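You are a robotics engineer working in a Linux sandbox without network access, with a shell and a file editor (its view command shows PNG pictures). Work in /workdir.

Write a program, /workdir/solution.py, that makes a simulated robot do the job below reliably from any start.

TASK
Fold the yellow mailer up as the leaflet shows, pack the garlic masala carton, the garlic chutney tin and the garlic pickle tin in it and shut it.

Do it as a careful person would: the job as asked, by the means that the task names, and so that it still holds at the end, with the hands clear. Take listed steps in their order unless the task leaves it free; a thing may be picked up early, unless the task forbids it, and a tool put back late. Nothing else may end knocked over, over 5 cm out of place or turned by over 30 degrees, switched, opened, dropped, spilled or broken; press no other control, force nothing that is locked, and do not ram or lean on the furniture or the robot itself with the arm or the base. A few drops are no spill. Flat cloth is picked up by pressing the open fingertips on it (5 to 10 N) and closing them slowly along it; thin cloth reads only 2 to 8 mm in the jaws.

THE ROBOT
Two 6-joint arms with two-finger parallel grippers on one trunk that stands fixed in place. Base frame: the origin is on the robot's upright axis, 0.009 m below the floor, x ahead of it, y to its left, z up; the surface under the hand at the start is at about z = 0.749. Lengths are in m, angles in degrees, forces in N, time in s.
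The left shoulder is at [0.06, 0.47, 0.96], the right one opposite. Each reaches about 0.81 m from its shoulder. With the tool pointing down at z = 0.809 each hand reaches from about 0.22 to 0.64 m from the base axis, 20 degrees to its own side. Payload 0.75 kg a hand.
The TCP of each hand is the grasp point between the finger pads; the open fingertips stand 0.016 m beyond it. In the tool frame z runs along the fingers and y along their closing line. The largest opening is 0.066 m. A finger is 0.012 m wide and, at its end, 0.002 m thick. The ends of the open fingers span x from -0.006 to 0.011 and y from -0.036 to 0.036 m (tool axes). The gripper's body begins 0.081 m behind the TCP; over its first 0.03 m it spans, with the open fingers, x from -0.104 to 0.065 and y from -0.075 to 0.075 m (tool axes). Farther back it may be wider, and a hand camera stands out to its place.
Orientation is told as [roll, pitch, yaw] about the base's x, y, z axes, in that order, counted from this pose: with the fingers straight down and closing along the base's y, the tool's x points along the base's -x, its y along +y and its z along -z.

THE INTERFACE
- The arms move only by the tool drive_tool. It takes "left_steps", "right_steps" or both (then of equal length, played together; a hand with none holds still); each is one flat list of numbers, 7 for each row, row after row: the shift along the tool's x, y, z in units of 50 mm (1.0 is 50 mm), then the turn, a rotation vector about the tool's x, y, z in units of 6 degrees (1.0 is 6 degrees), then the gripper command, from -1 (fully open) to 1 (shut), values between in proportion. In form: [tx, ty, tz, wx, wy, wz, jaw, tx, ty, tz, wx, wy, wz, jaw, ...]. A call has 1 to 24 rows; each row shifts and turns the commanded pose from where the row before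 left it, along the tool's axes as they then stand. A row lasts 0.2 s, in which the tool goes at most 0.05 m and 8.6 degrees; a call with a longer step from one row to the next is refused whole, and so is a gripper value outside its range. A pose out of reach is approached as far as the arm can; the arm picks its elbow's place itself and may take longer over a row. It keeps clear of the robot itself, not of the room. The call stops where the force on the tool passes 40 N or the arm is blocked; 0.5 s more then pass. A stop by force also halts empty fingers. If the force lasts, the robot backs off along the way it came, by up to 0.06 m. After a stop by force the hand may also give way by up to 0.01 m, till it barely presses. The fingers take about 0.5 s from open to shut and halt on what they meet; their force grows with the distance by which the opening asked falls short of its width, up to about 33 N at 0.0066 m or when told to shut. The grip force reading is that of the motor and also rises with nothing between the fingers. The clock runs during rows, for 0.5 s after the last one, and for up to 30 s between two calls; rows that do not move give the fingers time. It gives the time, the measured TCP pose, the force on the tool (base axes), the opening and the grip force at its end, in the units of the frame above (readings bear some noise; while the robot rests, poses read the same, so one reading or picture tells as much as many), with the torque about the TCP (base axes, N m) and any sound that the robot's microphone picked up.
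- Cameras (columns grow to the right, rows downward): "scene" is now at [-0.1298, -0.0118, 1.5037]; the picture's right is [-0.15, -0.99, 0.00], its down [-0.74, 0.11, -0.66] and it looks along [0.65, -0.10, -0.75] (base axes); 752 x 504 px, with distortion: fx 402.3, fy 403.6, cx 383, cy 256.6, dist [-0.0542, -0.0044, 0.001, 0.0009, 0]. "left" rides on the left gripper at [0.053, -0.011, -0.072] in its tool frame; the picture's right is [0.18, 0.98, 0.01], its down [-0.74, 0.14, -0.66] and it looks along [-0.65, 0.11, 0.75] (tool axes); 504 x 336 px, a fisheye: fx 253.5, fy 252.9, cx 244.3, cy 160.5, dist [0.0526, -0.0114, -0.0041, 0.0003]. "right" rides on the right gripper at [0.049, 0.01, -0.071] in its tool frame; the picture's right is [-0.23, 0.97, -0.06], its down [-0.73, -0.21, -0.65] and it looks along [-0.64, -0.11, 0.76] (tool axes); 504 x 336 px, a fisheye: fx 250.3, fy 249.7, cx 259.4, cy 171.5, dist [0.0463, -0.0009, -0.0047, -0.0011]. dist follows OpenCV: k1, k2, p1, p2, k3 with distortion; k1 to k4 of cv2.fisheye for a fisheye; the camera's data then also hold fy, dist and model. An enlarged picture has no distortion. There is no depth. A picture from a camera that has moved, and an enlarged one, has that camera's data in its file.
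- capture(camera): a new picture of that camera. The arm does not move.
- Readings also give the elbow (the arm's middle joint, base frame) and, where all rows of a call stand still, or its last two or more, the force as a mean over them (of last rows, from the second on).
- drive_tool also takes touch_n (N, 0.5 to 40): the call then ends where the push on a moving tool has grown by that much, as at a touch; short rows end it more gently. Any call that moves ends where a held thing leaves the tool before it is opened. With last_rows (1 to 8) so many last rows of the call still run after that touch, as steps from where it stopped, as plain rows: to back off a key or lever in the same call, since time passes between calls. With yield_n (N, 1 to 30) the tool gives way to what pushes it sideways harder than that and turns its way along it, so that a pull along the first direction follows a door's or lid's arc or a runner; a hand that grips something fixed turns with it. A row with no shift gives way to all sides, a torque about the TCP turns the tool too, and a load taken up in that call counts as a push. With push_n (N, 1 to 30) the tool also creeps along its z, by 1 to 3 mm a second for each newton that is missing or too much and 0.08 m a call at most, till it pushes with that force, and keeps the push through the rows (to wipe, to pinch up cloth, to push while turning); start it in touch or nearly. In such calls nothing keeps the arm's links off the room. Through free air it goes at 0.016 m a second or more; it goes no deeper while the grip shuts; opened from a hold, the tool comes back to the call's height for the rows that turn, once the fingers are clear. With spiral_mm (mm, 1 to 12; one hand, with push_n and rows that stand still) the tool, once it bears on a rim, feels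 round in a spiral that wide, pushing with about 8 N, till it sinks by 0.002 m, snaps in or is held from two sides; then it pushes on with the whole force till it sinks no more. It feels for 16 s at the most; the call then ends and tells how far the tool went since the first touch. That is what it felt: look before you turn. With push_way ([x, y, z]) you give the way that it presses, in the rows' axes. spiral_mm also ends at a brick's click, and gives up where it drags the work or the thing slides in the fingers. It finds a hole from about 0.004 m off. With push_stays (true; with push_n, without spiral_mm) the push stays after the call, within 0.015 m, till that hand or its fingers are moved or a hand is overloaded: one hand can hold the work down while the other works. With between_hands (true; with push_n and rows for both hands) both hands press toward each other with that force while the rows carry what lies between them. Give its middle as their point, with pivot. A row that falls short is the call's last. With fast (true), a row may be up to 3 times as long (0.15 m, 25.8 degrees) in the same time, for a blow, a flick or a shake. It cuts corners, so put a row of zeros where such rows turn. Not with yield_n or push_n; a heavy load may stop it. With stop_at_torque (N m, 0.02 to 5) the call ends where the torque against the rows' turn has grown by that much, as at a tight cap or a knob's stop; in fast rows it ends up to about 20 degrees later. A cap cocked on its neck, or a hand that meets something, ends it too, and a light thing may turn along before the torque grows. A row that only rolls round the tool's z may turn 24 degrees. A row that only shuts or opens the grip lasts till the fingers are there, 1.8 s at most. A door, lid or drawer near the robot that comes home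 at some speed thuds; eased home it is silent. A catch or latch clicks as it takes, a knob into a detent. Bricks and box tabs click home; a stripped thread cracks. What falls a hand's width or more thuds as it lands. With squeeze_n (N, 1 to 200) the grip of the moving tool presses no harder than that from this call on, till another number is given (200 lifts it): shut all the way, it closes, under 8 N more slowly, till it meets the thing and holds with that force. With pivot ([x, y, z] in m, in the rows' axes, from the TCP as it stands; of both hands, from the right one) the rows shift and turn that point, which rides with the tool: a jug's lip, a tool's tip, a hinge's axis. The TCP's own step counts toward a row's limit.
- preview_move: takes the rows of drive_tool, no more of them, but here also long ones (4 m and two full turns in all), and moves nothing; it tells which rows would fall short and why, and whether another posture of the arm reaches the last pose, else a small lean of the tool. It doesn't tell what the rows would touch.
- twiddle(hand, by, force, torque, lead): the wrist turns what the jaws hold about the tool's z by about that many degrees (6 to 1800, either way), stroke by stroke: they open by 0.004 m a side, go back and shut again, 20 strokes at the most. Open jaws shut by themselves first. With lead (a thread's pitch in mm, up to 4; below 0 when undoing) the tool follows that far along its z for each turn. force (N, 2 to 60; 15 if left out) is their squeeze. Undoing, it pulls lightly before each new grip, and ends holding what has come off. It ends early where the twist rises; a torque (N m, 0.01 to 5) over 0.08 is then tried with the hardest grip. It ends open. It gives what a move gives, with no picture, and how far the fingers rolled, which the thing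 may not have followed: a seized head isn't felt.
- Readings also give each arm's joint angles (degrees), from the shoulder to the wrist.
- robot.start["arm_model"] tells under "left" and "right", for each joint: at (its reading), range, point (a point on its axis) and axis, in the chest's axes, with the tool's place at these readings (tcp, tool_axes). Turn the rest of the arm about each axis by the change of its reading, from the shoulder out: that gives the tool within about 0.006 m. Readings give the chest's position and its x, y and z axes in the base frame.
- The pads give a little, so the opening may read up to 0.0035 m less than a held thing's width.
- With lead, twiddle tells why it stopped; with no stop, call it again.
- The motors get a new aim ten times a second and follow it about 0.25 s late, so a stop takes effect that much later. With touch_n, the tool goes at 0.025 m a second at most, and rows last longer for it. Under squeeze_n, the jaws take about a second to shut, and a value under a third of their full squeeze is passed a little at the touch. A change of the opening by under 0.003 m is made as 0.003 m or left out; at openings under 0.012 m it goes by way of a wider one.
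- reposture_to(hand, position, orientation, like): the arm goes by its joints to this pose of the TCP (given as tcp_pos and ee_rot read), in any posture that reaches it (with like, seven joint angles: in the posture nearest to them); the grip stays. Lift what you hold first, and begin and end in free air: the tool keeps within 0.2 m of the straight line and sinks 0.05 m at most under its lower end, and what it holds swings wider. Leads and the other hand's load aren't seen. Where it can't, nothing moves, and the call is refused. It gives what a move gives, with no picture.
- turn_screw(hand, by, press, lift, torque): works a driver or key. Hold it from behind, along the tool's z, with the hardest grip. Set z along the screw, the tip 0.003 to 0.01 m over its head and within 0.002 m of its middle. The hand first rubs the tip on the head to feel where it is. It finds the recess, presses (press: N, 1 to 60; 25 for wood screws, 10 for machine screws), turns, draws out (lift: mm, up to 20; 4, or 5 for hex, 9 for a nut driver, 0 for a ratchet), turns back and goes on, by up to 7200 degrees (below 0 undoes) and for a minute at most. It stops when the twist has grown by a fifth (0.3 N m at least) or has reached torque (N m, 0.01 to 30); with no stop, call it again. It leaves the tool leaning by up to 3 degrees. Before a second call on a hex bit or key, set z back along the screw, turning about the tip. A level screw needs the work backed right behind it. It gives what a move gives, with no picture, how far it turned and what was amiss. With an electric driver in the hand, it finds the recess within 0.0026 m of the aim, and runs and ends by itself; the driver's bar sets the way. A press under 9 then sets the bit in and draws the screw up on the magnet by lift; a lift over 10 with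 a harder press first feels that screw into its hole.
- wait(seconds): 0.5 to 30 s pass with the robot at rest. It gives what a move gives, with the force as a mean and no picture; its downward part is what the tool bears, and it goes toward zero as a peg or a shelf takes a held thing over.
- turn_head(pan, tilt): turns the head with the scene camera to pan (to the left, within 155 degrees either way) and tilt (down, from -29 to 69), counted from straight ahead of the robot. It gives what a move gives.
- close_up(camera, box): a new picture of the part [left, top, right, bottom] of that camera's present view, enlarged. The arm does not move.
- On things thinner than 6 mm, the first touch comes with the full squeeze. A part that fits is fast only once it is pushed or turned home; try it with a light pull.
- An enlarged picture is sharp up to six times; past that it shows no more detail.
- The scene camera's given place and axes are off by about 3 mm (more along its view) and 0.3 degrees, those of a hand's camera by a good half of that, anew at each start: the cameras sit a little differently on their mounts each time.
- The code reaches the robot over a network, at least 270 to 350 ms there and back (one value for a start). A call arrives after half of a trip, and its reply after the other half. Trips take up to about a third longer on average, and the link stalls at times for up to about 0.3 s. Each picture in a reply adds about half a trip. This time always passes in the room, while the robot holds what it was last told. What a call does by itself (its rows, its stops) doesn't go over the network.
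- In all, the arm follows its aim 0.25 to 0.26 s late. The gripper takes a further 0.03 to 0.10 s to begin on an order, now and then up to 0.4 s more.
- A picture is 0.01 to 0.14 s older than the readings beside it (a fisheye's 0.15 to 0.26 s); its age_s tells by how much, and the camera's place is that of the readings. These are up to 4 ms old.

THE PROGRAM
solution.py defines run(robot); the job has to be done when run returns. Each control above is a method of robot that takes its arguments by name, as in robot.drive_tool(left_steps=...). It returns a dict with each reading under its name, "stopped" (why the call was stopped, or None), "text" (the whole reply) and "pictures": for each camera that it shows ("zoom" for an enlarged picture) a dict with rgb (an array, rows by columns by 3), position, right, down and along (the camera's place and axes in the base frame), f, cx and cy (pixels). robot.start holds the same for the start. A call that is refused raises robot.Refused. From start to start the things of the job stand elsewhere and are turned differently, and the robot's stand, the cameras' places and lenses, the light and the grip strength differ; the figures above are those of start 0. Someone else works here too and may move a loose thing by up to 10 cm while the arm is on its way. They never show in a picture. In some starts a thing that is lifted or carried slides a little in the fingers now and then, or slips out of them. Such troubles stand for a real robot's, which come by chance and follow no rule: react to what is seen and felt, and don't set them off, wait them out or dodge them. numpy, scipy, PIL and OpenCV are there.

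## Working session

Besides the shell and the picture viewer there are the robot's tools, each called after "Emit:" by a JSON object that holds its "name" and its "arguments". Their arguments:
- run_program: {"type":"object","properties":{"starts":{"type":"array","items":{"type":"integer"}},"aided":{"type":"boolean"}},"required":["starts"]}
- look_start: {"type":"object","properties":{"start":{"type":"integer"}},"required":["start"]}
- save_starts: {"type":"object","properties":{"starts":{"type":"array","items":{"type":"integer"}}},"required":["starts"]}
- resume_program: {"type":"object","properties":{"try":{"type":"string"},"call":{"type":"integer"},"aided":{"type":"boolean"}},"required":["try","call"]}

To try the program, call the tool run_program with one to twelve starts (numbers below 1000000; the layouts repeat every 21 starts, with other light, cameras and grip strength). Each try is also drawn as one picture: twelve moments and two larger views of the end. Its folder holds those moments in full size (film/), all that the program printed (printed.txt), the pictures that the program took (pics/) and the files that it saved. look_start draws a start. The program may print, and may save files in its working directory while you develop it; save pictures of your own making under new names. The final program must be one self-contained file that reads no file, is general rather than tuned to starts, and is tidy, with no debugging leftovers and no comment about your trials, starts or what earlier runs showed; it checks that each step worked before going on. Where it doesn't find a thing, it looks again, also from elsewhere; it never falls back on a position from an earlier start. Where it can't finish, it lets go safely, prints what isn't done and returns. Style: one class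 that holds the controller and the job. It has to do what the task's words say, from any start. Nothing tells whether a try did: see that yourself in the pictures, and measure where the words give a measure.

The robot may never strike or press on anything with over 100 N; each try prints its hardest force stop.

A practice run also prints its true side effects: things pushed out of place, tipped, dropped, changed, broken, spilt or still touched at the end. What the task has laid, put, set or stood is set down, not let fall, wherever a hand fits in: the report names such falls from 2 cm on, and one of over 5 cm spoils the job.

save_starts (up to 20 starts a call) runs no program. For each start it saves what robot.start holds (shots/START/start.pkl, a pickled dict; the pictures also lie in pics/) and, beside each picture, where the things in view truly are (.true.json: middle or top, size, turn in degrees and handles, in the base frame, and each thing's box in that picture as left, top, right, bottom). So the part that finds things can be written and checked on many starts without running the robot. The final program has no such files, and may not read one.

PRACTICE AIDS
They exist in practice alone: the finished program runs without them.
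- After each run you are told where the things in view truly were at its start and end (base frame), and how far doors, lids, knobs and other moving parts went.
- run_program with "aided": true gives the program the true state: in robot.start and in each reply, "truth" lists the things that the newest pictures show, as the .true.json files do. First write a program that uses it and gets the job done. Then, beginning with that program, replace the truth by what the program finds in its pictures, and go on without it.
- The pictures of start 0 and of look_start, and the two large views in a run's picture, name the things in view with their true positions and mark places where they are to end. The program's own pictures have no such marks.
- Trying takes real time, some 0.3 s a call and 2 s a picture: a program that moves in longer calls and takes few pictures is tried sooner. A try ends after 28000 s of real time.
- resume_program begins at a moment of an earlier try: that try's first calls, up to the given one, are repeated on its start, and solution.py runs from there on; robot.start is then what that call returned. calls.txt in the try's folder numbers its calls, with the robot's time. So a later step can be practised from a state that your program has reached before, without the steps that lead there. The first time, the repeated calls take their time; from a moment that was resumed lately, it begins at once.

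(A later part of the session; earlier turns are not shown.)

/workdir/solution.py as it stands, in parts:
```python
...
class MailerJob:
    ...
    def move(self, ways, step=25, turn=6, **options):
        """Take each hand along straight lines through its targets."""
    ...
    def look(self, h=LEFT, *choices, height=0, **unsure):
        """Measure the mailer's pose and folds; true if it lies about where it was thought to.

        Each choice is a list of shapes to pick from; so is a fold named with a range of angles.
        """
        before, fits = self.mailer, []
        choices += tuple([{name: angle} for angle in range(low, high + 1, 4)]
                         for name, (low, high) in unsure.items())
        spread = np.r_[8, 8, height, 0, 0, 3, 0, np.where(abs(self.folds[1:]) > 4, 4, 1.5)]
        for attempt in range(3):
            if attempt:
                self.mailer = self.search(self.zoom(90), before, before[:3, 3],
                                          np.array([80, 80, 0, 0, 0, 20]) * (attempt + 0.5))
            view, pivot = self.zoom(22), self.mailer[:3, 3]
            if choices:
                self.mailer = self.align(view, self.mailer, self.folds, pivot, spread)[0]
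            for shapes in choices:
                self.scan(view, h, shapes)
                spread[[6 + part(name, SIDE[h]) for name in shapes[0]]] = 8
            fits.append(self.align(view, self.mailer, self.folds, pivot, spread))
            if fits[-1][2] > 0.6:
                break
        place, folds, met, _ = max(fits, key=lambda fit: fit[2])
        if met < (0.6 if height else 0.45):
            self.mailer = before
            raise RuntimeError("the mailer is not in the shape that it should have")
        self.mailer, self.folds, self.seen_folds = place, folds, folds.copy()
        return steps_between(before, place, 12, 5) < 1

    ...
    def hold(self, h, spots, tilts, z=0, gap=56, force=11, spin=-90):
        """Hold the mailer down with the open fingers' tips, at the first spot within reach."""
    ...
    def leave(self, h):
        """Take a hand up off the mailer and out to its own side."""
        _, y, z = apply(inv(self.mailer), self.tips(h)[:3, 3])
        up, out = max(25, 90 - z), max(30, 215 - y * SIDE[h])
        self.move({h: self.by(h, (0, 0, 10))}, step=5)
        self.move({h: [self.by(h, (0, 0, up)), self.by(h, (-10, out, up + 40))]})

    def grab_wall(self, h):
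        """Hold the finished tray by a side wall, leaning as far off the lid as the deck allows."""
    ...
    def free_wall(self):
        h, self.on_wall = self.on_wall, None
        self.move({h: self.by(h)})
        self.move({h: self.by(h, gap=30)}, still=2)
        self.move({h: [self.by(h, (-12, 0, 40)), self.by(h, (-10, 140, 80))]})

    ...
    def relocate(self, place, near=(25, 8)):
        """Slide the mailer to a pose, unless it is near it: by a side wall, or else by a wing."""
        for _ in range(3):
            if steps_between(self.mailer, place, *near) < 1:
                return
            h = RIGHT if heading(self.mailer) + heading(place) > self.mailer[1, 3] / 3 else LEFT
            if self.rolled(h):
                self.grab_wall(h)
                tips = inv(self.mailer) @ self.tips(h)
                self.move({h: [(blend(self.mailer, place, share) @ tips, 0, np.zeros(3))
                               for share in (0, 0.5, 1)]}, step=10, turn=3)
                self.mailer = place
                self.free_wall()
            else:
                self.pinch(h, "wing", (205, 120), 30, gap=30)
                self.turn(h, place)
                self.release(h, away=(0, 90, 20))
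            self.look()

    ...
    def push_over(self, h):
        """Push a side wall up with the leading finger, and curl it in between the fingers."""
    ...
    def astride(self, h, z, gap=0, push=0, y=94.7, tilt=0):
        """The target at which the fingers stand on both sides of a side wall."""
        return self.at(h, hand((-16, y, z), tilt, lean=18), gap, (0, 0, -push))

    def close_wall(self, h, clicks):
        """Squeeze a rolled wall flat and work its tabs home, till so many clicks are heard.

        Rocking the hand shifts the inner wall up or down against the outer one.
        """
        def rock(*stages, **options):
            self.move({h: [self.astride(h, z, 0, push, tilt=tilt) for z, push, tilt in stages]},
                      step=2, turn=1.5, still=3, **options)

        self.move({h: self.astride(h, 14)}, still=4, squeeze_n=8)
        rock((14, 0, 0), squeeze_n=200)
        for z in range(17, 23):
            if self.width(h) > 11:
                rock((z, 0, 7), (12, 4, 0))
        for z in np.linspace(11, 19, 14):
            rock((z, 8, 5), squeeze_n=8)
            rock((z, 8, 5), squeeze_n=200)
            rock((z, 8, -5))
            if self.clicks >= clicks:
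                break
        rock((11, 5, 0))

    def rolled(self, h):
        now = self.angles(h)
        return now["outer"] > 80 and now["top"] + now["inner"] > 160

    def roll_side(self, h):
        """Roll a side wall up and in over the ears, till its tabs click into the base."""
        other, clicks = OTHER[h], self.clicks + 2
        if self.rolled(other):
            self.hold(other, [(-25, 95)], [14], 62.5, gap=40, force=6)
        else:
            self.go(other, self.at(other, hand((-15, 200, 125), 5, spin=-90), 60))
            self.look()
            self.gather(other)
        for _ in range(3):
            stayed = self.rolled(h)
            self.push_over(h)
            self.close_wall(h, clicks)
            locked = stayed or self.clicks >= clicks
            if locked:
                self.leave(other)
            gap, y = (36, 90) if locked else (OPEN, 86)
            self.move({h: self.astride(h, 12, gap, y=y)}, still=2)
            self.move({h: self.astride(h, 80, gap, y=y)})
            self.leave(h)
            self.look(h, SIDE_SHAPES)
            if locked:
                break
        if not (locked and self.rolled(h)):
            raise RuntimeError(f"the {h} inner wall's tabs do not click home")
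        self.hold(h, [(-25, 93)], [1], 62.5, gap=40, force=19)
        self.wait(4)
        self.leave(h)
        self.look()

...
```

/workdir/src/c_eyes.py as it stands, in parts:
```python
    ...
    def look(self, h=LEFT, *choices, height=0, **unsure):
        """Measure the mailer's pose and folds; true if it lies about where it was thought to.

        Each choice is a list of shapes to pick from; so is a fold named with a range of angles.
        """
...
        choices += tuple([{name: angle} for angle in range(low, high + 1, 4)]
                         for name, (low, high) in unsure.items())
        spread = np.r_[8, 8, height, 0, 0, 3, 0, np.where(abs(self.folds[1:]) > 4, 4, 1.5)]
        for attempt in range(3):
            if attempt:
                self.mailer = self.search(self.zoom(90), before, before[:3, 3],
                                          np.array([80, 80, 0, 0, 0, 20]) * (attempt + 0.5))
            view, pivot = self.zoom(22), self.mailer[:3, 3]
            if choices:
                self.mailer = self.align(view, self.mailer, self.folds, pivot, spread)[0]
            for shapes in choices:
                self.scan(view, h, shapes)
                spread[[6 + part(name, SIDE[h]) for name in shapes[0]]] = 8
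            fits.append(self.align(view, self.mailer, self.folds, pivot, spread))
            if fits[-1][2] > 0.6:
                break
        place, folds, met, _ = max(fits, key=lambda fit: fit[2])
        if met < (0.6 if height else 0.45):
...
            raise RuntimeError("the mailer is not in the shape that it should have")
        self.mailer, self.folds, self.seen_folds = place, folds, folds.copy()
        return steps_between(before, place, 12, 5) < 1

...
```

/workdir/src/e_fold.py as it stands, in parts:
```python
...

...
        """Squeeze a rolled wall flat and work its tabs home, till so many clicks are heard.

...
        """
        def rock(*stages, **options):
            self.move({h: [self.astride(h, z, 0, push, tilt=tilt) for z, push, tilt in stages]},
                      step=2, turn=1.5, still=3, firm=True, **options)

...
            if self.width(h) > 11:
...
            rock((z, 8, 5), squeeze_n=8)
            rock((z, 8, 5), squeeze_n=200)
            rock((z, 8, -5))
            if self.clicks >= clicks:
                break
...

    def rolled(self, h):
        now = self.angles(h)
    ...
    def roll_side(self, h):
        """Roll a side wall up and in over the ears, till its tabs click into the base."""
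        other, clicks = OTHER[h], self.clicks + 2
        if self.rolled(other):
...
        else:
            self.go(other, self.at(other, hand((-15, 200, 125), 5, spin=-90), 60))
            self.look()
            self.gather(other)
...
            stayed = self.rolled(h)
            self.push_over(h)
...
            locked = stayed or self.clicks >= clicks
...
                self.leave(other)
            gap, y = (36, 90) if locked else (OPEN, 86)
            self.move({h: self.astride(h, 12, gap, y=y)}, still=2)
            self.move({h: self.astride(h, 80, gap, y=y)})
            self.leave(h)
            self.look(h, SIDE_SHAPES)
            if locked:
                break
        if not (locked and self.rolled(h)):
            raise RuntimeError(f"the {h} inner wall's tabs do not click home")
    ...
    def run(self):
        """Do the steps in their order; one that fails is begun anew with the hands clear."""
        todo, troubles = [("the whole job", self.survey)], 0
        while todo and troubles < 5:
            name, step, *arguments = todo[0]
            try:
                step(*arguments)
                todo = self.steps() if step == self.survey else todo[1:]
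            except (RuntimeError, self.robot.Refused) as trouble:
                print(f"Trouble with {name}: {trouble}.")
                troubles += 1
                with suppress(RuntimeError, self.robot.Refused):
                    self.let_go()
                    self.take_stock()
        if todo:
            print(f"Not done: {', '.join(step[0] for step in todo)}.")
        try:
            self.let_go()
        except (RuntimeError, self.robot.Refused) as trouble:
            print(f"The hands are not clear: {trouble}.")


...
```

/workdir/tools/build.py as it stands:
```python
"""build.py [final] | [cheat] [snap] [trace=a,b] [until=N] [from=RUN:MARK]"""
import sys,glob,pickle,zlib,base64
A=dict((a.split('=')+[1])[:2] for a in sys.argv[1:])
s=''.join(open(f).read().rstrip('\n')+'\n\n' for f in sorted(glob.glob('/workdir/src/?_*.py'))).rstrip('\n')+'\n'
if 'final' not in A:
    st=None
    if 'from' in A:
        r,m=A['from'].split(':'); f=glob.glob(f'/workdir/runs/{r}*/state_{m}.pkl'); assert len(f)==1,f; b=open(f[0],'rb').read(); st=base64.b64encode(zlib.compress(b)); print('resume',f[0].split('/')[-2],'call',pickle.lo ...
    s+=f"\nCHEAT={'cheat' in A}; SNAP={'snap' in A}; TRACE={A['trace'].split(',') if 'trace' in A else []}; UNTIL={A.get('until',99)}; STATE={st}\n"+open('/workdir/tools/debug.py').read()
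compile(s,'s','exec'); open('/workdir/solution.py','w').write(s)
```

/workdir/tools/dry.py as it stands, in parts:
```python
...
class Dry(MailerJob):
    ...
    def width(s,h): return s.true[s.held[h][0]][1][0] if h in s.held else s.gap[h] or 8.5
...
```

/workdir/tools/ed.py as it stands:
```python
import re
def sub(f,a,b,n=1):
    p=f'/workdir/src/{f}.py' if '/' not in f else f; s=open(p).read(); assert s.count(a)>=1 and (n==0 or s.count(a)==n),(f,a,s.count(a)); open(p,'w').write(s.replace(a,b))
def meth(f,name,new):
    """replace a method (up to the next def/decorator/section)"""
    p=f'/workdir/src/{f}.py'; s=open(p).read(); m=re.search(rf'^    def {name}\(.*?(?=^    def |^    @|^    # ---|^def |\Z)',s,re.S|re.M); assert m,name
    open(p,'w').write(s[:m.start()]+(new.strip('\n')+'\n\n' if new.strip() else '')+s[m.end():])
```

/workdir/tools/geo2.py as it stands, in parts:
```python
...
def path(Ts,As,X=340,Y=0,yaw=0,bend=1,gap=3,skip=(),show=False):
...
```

View /workdir/v/a.png

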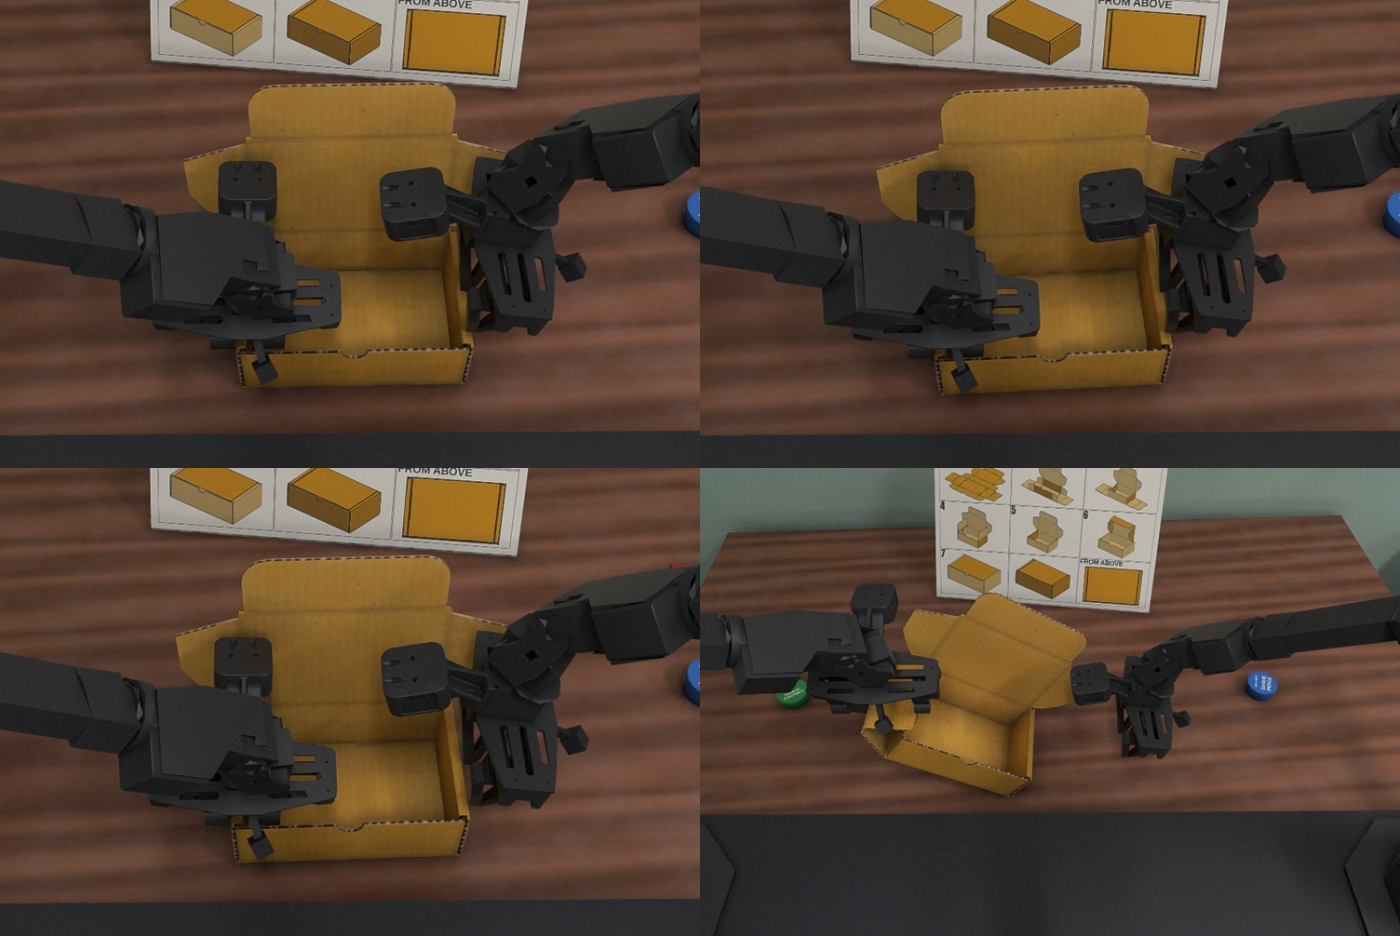

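```bash
cd /workdir && export OMP_NUM_THREADS=1; python - <<'E'
import sys; sys.path.insert(0,'tools')
from ed import *
f='e_fold'
meth(f,'close_wall','''
    def close_wall(self, h, height, clicks):
        """Squeeze a rolled wall flat and work its tabs home, till so many clicks are heard.

        As the hand rocks and sinks from its height, it draws the inner wall down.
        """
        def rock(*stages, **options):
            self.move({h: [self.astride(h, z, 0, push, tilt=tilt) for z, push, tilt in stages]},
                      step=2, turn=1.5, still=3, firm=True, **options)

        self.move({h: self.astride(h, height)}, still=4, squeeze_n=8)
        rock((height, 0, 0), squeeze_n=200)
        for up in range(3, 9):
            if self.width(h) > 11:
                rock((height + up, 0, 7), (height - 2, 4, 0))
        for z in np.arange(height - 3, 2, -2).clip(11):
            rock((z, 8, 5), squeeze_n=8)
            rock((z, 8, 5), squeeze_n=200)
            rock((z, 8, -5))
            if self.clicks >= clicks:
                break
        rock((z, 5, 0))
''')
sub(f,'''            self.hold(other, [(-25, 95)], [14], 62.5, gap=40, force=6)
''','''            self.grab_wall(other)
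''')
sub(f,'''        for _ in range(3):
            stayed = self.rolled(h)
            self.push_over(h)
            self.close_wall(h, clicks)
            locked = stayed or self.clicks >= clicks
            if locked:
                self.leave(other)
''','''        for height in (14, 34, 40):
            stayed = self.rolled(h)
            self.push_over(h)
            self.close_wall(h, 14 if stayed else height, clicks)
            locked = stayed or self.clicks >= clicks
            if locked and not self.on_wall:
                self.leave(other)
''')
sub(f,'''click home")
''','''click home")
        if self.on_wall:
            self.free_wall()
''')
sub('c_eyes','before, fits = self.mailer, []','before, expected, fits = self.mailer, self.folds.copy(), []')
sub('c_eyes','''            self.mailer = before
''','''            self.mailer, self.folds = before, expected
''')
E
python tools/dry.py "[12]" card | tr '|' '\n' | grep roll_side; python tools/build.py snap trace=close_wall:17 from=061_start33:8 until=9 && sed -i 's/troubles < 5/troubles < 1/' solution.py
```

```text
 roll_side.gather l rail-lwing 0 
 roll_side.push_over r sing 11,r fing-rinner -1,r rail-rinner 0,hands 20,l sing 11,l fing-linner -1,l rail-linner 0,l d405-llid 2,l d405-lwing 0 
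 roll_side.close_wall r fing-router -1,r fing-rinner -1,l fing-louter -1,l fing-linner -1 
 roll_side.close_wall.rock r fing-router -1,r fing-rinner -1,r fing-rfront_ear -1,r fing-rtop -1,l fing-louter -1,l fing-linner -1,l fing-lfront_ear -1,l fing-ltop -1 
 roll_side.leave l rail-lwing 3 
resume 061_start33 call 391
```

Emit:
{"name": "resume_program", "arguments": {"try": "061_start33", "call": 391, "aided": true}}

```text
start 33: the program ran to its end; ended at 1150 s after 97 calls; force stops 0; side effects: none; picture: runs/067_start33/film.png
truly, at the start (base frame, m): yellow mailer middle [0.27, -0.109, 0.742], turned -80.0 degrees; garlic masala carton middle [0.569, -0.23, 0.751], turned 175.0 degrees; yellow mailer inside top [0.274, -0.108, 0.744], turned -80.0 degrees; garlic chutney tin middle [0.322, 0.317, 0.751], turned -57.0 degrees; garlic pickle tin middle [0.439, -0.326, 0.752], turned -16.0 degrees; yellow mailer left back ear middle [0.339, 0.028, 0.742], turned to 0.0 degrees (shut 90.0, open 0.0); yellow mailer left lid wing middle [0.433, 0.034, 0.742], turned to 0.0 degrees (shut 90.0, open 0.0); yellow mailer left wall top middle [0.241, 0.054, 0.742], turned to 0.0 degrees (shut 90.0, open 0.0); yellow mailer left outer wall middle [0.247, 0.019, 0.742], turned to 0.0 degrees (shut 90.0, open 0.0); yellow mailer left inner wall middle [0.234, 0.087, 0.742], turned to 0.0 degrees (shut 90.0, open 0.0); yellow mailer back wall middle [0.362, -0.092, 0.742], turned to -0.0 degrees (shut 90.0, open 0.0); yellow mailer lid middle [0.452, -0.075, 0.742], turned to -0.0 degrees (shut 90.0, open 0.0); yellow mailer right inner wall middle [0.306, -0.304, 0.742], turned to 0.0 degrees (shut 90.0, open 0.0); yellow mailer left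 front ear middle [0.158, -0.005, 0.742], turned to -0.0 degrees (shut 90.0, open 0.0); yellow mailer right wall top middle [0.3, -0.271, 0.742], turned to 0.0 degrees (shut 90.0, open 0.0); yellow mailer right back ear middle [0.383, -0.212, 0.742], turned to 0.0 degrees (shut 90.0, open 0.0)
truly, at the end (base frame, m): yellow mailer middle [0.324, -0.015, 0.742], turned -89.0 degrees; garlic masala carton middle [0.567, -0.397, 0.751], turned 175.0 degrees; yellow mailer inside top [0.328, -0.015, 0.744], turned -89.0 degrees; garlic chutney tin middle [0.437, 0.419, 0.751], turned -57.0 degrees; garlic pickle tin middle [0.446, -0.381, 0.752], turned -16.0 degrees; yellow mailer left lid wing middle [0.387, 0.096, 0.866], turned to -0.7 degrees (shut 90.0, open 0.0); yellow mailer left wall top middle [0.323, 0.08, 0.805], turned to 88.2 degrees (shut 90.0, open 0.0); yellow mailer right lid wing middle [0.389, -0.125, 0.866], turned to 0.2 degrees (shut 90.0, open 0.0); yellow mailer left outer wall middle [0.323, 0.083, 0.774], turned to 89.6 degrees (shut 90.0, open 0.0); yellow mailer left front ear middle [0.288, 0.079, 0.773], turned to 89.5 degrees (shut 90.0, open 0.0); yellow mailer left inner wall middle [0.323, 0.076, 0.775], turned to 91.2 degrees (shut 90.0, open 0.0); yellow mailer left back ear middle [0.357, 0.08, 0.773], turned to 89.5 degrees (shut 90.0, open 0.0)
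truly, parts that move: yellow mailer left back ear turns from 90 (shut) to 0 (open) degrees: 0 at the start, 0 to 90 on the way, 89.5 at the end; yellow mailer left lid wing turns from 90 (shut) to 0 (open) degrees: 0 at the start, -0.7 to 0 on the way, -0.7 at the end; yellow mailer left wall top turns from 90 (shut) to 0 (open) degrees: 0 at the start, 0 to 89.3 on the way, 88.2 at the end; yellow mailer left outer wall turns from 90 (shut) to 0 (open) degrees: 0 at the start, 0 to 90.4 on the way, 89.6 at the end; yellow mailer left inner wall turns from 90 (shut) to 0 (open) degrees: 0 at the start, 0 to 122.6 on the way, 91.2 at the end; yellow mailer back wall turns from 90 (shut) to 0 (open) degrees: -0 at the start, -0 to 89.2 on the way, 89.2 at the end; yellow mailer lid turns from 90 (shut) to 0 (open) degrees: -0 at the start, -0.7 to -0 on the way, -0.6 at the end; yellow mailer right inner wall turns from 90 (shut) to 0 (open) degrees: 0 at the start, 0 to 91.6 on the way, 90.3 at the end
```

```bash
cd /workdir && wc -l src/*.py && ls runs | tail -20
```

```text
  215 src/a_head.py
  220 src/b_arm.py
  281 src/c_eyes.py
  242 src/d_goods.py
  520 src/e_fold.py
 1478 total
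060_start23
060_start27
060_start28
060_start29
060_start30
060_start31
061_start25
061_start26
061_start32
061_start33
061_start34
061_start35
061_start36
061_start44
062_start33
063_start33
064_start33
065_start33
066_start33
067_start33
```

```bash
cd /workdir && cat tools/build.py && cat tools/lg.sh
```

```text
"""build.py [final] | [cheat] [snap] [trace=a,b] [until=N] [from=RUN:MARK]"""
import sys,glob,pickle,zlib,base64
A=dict((a.split('=')+[1])[:2] for a in sys.argv[1:])
s=''.join(open(f).read().rstrip('\n')+'\n\n' for f in sorted(glob.glob('/workdir/src/?_*.py'))).rstrip('\n')+'\n'
if 'final' not in A:
    st=None
    if 'from' in A:
        r,m=A['from'].split(':'); f=glob.glob(f'/workdir/runs/{r}*/state_{m}.pkl'); assert len(f)==1,f; b=open(f[0],'rb').read(); st=base64.b64encode(zlib.compress(b)); print('resume',f[0].split('/')[-2],'call',pickle.loads(b)['n'])
    s+=f"\nCHEAT={'cheat' in A}; SNAP={'snap' in A}; TRACE={A['trace'].split(',') if 'trace' in A else []}; UNTIL={A.get('until',99)}; STATE={st}\n"+open('/workdir/tools/debug.py').read()
compile(s,'s','exec'); open('/workdir/solution.py','w').write(s)
# lg.sh run start [grep]  -> compact log
sed -E 's/array//g; s/np.float64//g; s/\. / /g; s/\.([],])/\1/g; s/ +/ /g; s/\(the readings are from after the stop\)//; s/; the commanded pose.*//; s/stopped in row [0-9]+ //; s/the force on the tool passed its limit at//; s/make_room:[0-9]+\.//; s/\[ /[/g' /workdir/runs/$1_start$2/log.txt | grep -E "${3:-.}" | cut -c1-${W:-200}
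```

```bash
cd /workdir && export OMP_NUM_THREADS=1 && cp -r src /tmp/src_067 && python tools/build.py && tail -n +1 tools/debug.py | head -150
```

```text
# ======================= debug layer =======================
import pickle, time, traceback, sys, zlib, base64
np.set_printoptions(precision=1, suppress=True, linewidth=220)
TN={'back wall':'back','front wall':'front','lid':'lid','tuck flap':'flap','back ear':'back_ear','front ear':'front_ear','lid wing':'wing','outer wall':'outer','wall top':'top','inner wall':'inner'}
SH=['_','b','f','l','k','Lw','Rw','Lbe','Rbe','Lfe','Rfe','Lo','Ro','Lt','Rt','Li','Ri']
LOG=open('log.txt','w',buffering=1)
class Counted:
    def __init__(s,r,n): s.r=r; s.n=n; s.start=r.start; s.Refused=r.Refused; s.last=r.start; s.t=0
    def __getattr__(s,k):
        def f(**kw):
            s.last=o=getattr(s.r,k)(**kw); s.n+=1; s.t=o.get('clock',s.t)
            if o.get('stopped') or o.get('heard') or any(w in o['text'] for w in('out of reach','held thing')):
                print(f'{s.n}   !!',where(),o.get('stopped'),o.get('heard'),*[l[:200] for l in o['text'].split('\n') if 'out of reach' in l],file=LOG)
            return o
        return f
def where():
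    f=sys._getframe(1); o=[]
    while f:
        if f.f_code.co_qualname.startswith('MailerJob.') and f.f_code.co_name not in('run','move','play','send','swing','zoom','picture'): o.append(f'{f.f_code.co_name}:{f.f_lineno-f.f_code.co_firstlineno}')
        f=f.f_back
    return '.'.join(o[::-1])
def truth_of(T):
    F=np.full(len(PARTS),np.nan); M=None; G={}
    for t in T or []:
        n=t['name']
        if n=='yellow mailer': M=np.r_[np.array(t['centre'])*1e3,(t['yaw']+270)%360-180,t.get('tilt',0)]
        elif n.startswith('garlic'): G[n[7:]]=np.r_[np.array(t['centre'])*1e3,t['yaw'],t.get('tilt',0)]
        elif n.startswith('yellow mailer') and 'now' in t: F[part(TN[n[14:].replace('left ','').replace('right ','')],-1 if 'right' in n else 1)]=t['now']
    return M,F,G
class Debug(MailerJob):
    def log(s,*a): print(s.robot.n,f'{s.robot.t:.0f}s',*a,file=LOG)
    def state(s):
        d={k:v for k,v in s.__dict__.items() if k not in('robot','map','points','outward','owner','cut')}; d['n']=s.robot.n
        d['reply']={k:v for k,v in s.reply.items() if k not in('pictures','arm_model','truth')}
        if s.scene: d['scene']={k:v for k,v in s.scene.items() if k not in('rgb','yellow')}
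        return d
    def picture(s,camera,box=None):
        v=super().picture(camera,box)
        with open('views.pkl','ab') as f: pickle.dump(dict(state=s.state(),cam=camera if box is None else 'zoom',where=where(),view={k:x for k,x in v.items() if k not in('rgb','yellow')},truth=s.robot.last.get('truth')),f)
        return v
    def align(s,*a):
        o=super().align(*a); s.met=o[2]; return o
    def versus(s):
        M,F,G=truth_of(s.robot.last.get('truth')); est=np.r_[s.mailer[:3,3],heading(s.mailer)]
        return f'M{est}'+(f' err{est-M[:4]}'+(f' TILT{M[4]}' if M[4]>1 else '') if M is not None else '')+' '+' '.join(f'{n}{a:.0f}'+('' if np.isnan(b) or abs(a-b)<1.5 else f'({b:.0f}{"!!"*int(abs(a-b)>6)})') for n,a,b in zip(SH,s.folds,F) if abs(a)>2.5 or abs(b)>2.5)
    def look(s,h=LEFT,*c,height=0,**u):
        s.args=(h,height,u)
        try: o=super().look(h,*c,height=height,**u)
        except RuntimeError:
            s.log('LOOK FAILED',where(),f'met{s.met:.2f}',s.versus())
            if not CHEAT or height: raise
            o=True
        else: s.log('look',where(),o,f'met{s.met:.2f}',s.versus())
        if CHEAT:
            M,F,G=truth_of(s.robot.last.get('truth')); bad=abs(s.folds-F)>6; s.folds[bad]=F[bad]
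            if M is not None and norm(M[:2]-s.mailer[:2,3])>18: s.mailer=pose([*M[:2],s.mailer[2,3]],rot('z',M[3])); s.log('CHEAT pose')
        return o
    def spot(s,name,*a):
        o=super().spot(name,*a); G=truth_of(s.robot.last.get('truth'))[2].get(name)
        s.log('spot',where(),name,o and np.r_[s.goods[name][:2,3],heading(s.goods[name])].round(),'true',G); return o
    def sighting(s,h,*a):
        o=super().sighting(h,*a); s.log('sight',h,f'met{s.met:.2f}',o and difference(s.camera(h,o['joints'],np.eye(4)),o['tool'])); return o
    def calibrate(s,h): super().calibrate(h); s.log('errors',h,s.errors[h].ravel())
    def pinch(s,h,name,*a,**k):
        o=super().pinch(h,name,*a,**k); s.log('pinch',h,name,o,f'{s.width(h):.1f}'); return o
    def anchor(s,h):
        d=lambda: difference(forward(h,s.want[h])[0],s.reading(h)); a=d()
        try: super().anchor(h)
        except s.robot.Refused as e: s.log('ANCHOR REFUSED',where(),a,e); raise
        if '.go:' not in where() and 'calibrate' not in where(): s.log('ANCHOR',where(),h,a,d())
    def play(s,plan,**k):
        o=super().play(plan,**k); w=where()
        if any(t in w for t in TRACE):
            if SNAP: s.zoom(30)
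            s.log('   >',w,*[f'{h[0]} w{s.width(h):.1f} off{(apply(s.tool(h,s.joints(h)),TIP)-s.tips(h)[:3,3])@s.mailer[:3,:3]} F{norm(s.reply[h+"_ft_force"]):.0f}' for h in plan[0]],s.versus() if SNAP else '')
        return o
    def survey(s):
        if STATE:
            s.__dict__.update(pickle.loads(zlib.decompress(base64.b64decode(STATE)))); s.robot.n=s.n; s.scene['yellow']=np.zeros((504,752))
            if not s.__dict__.get('raw'): s.adrift=set(); s.raw=1; s.droop={h:d-[0,.55,.3,0,0,0] for h,d in s.droop.items()}
        else:
            s.done=0; s.raw=1; s.order=None; super().survey(); s.log('table',heading(s.table),s.table[:3,3],'leaflet',s.leaflet is not None and (s.leaflet[:2,3],heading(s.leaflet))); s.mark()
    def mark(s): pickle.dump(s.state(),open(f'state_{s.done}.pkl','wb')); s.log('MARK',s.done)
    def steps(s):
        s.order=s.order or [(n,f.__name__,*a) for n,f,*a in super().steps()]
        def do(n,f,*a): s.log('STEP',n); getattr(s,f)(*a); s.done+=1; s.mark()
        return [(str(k+1),do,*st) for k,st in enumerate(s.order) if s.done<=k<UNTIL]
def run(robot):
    try: Debug(Counted(robot,0)).run()
    except Exception: traceback.print_exc(file=LOG); print(traceback.format_exc()[-500:])
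```

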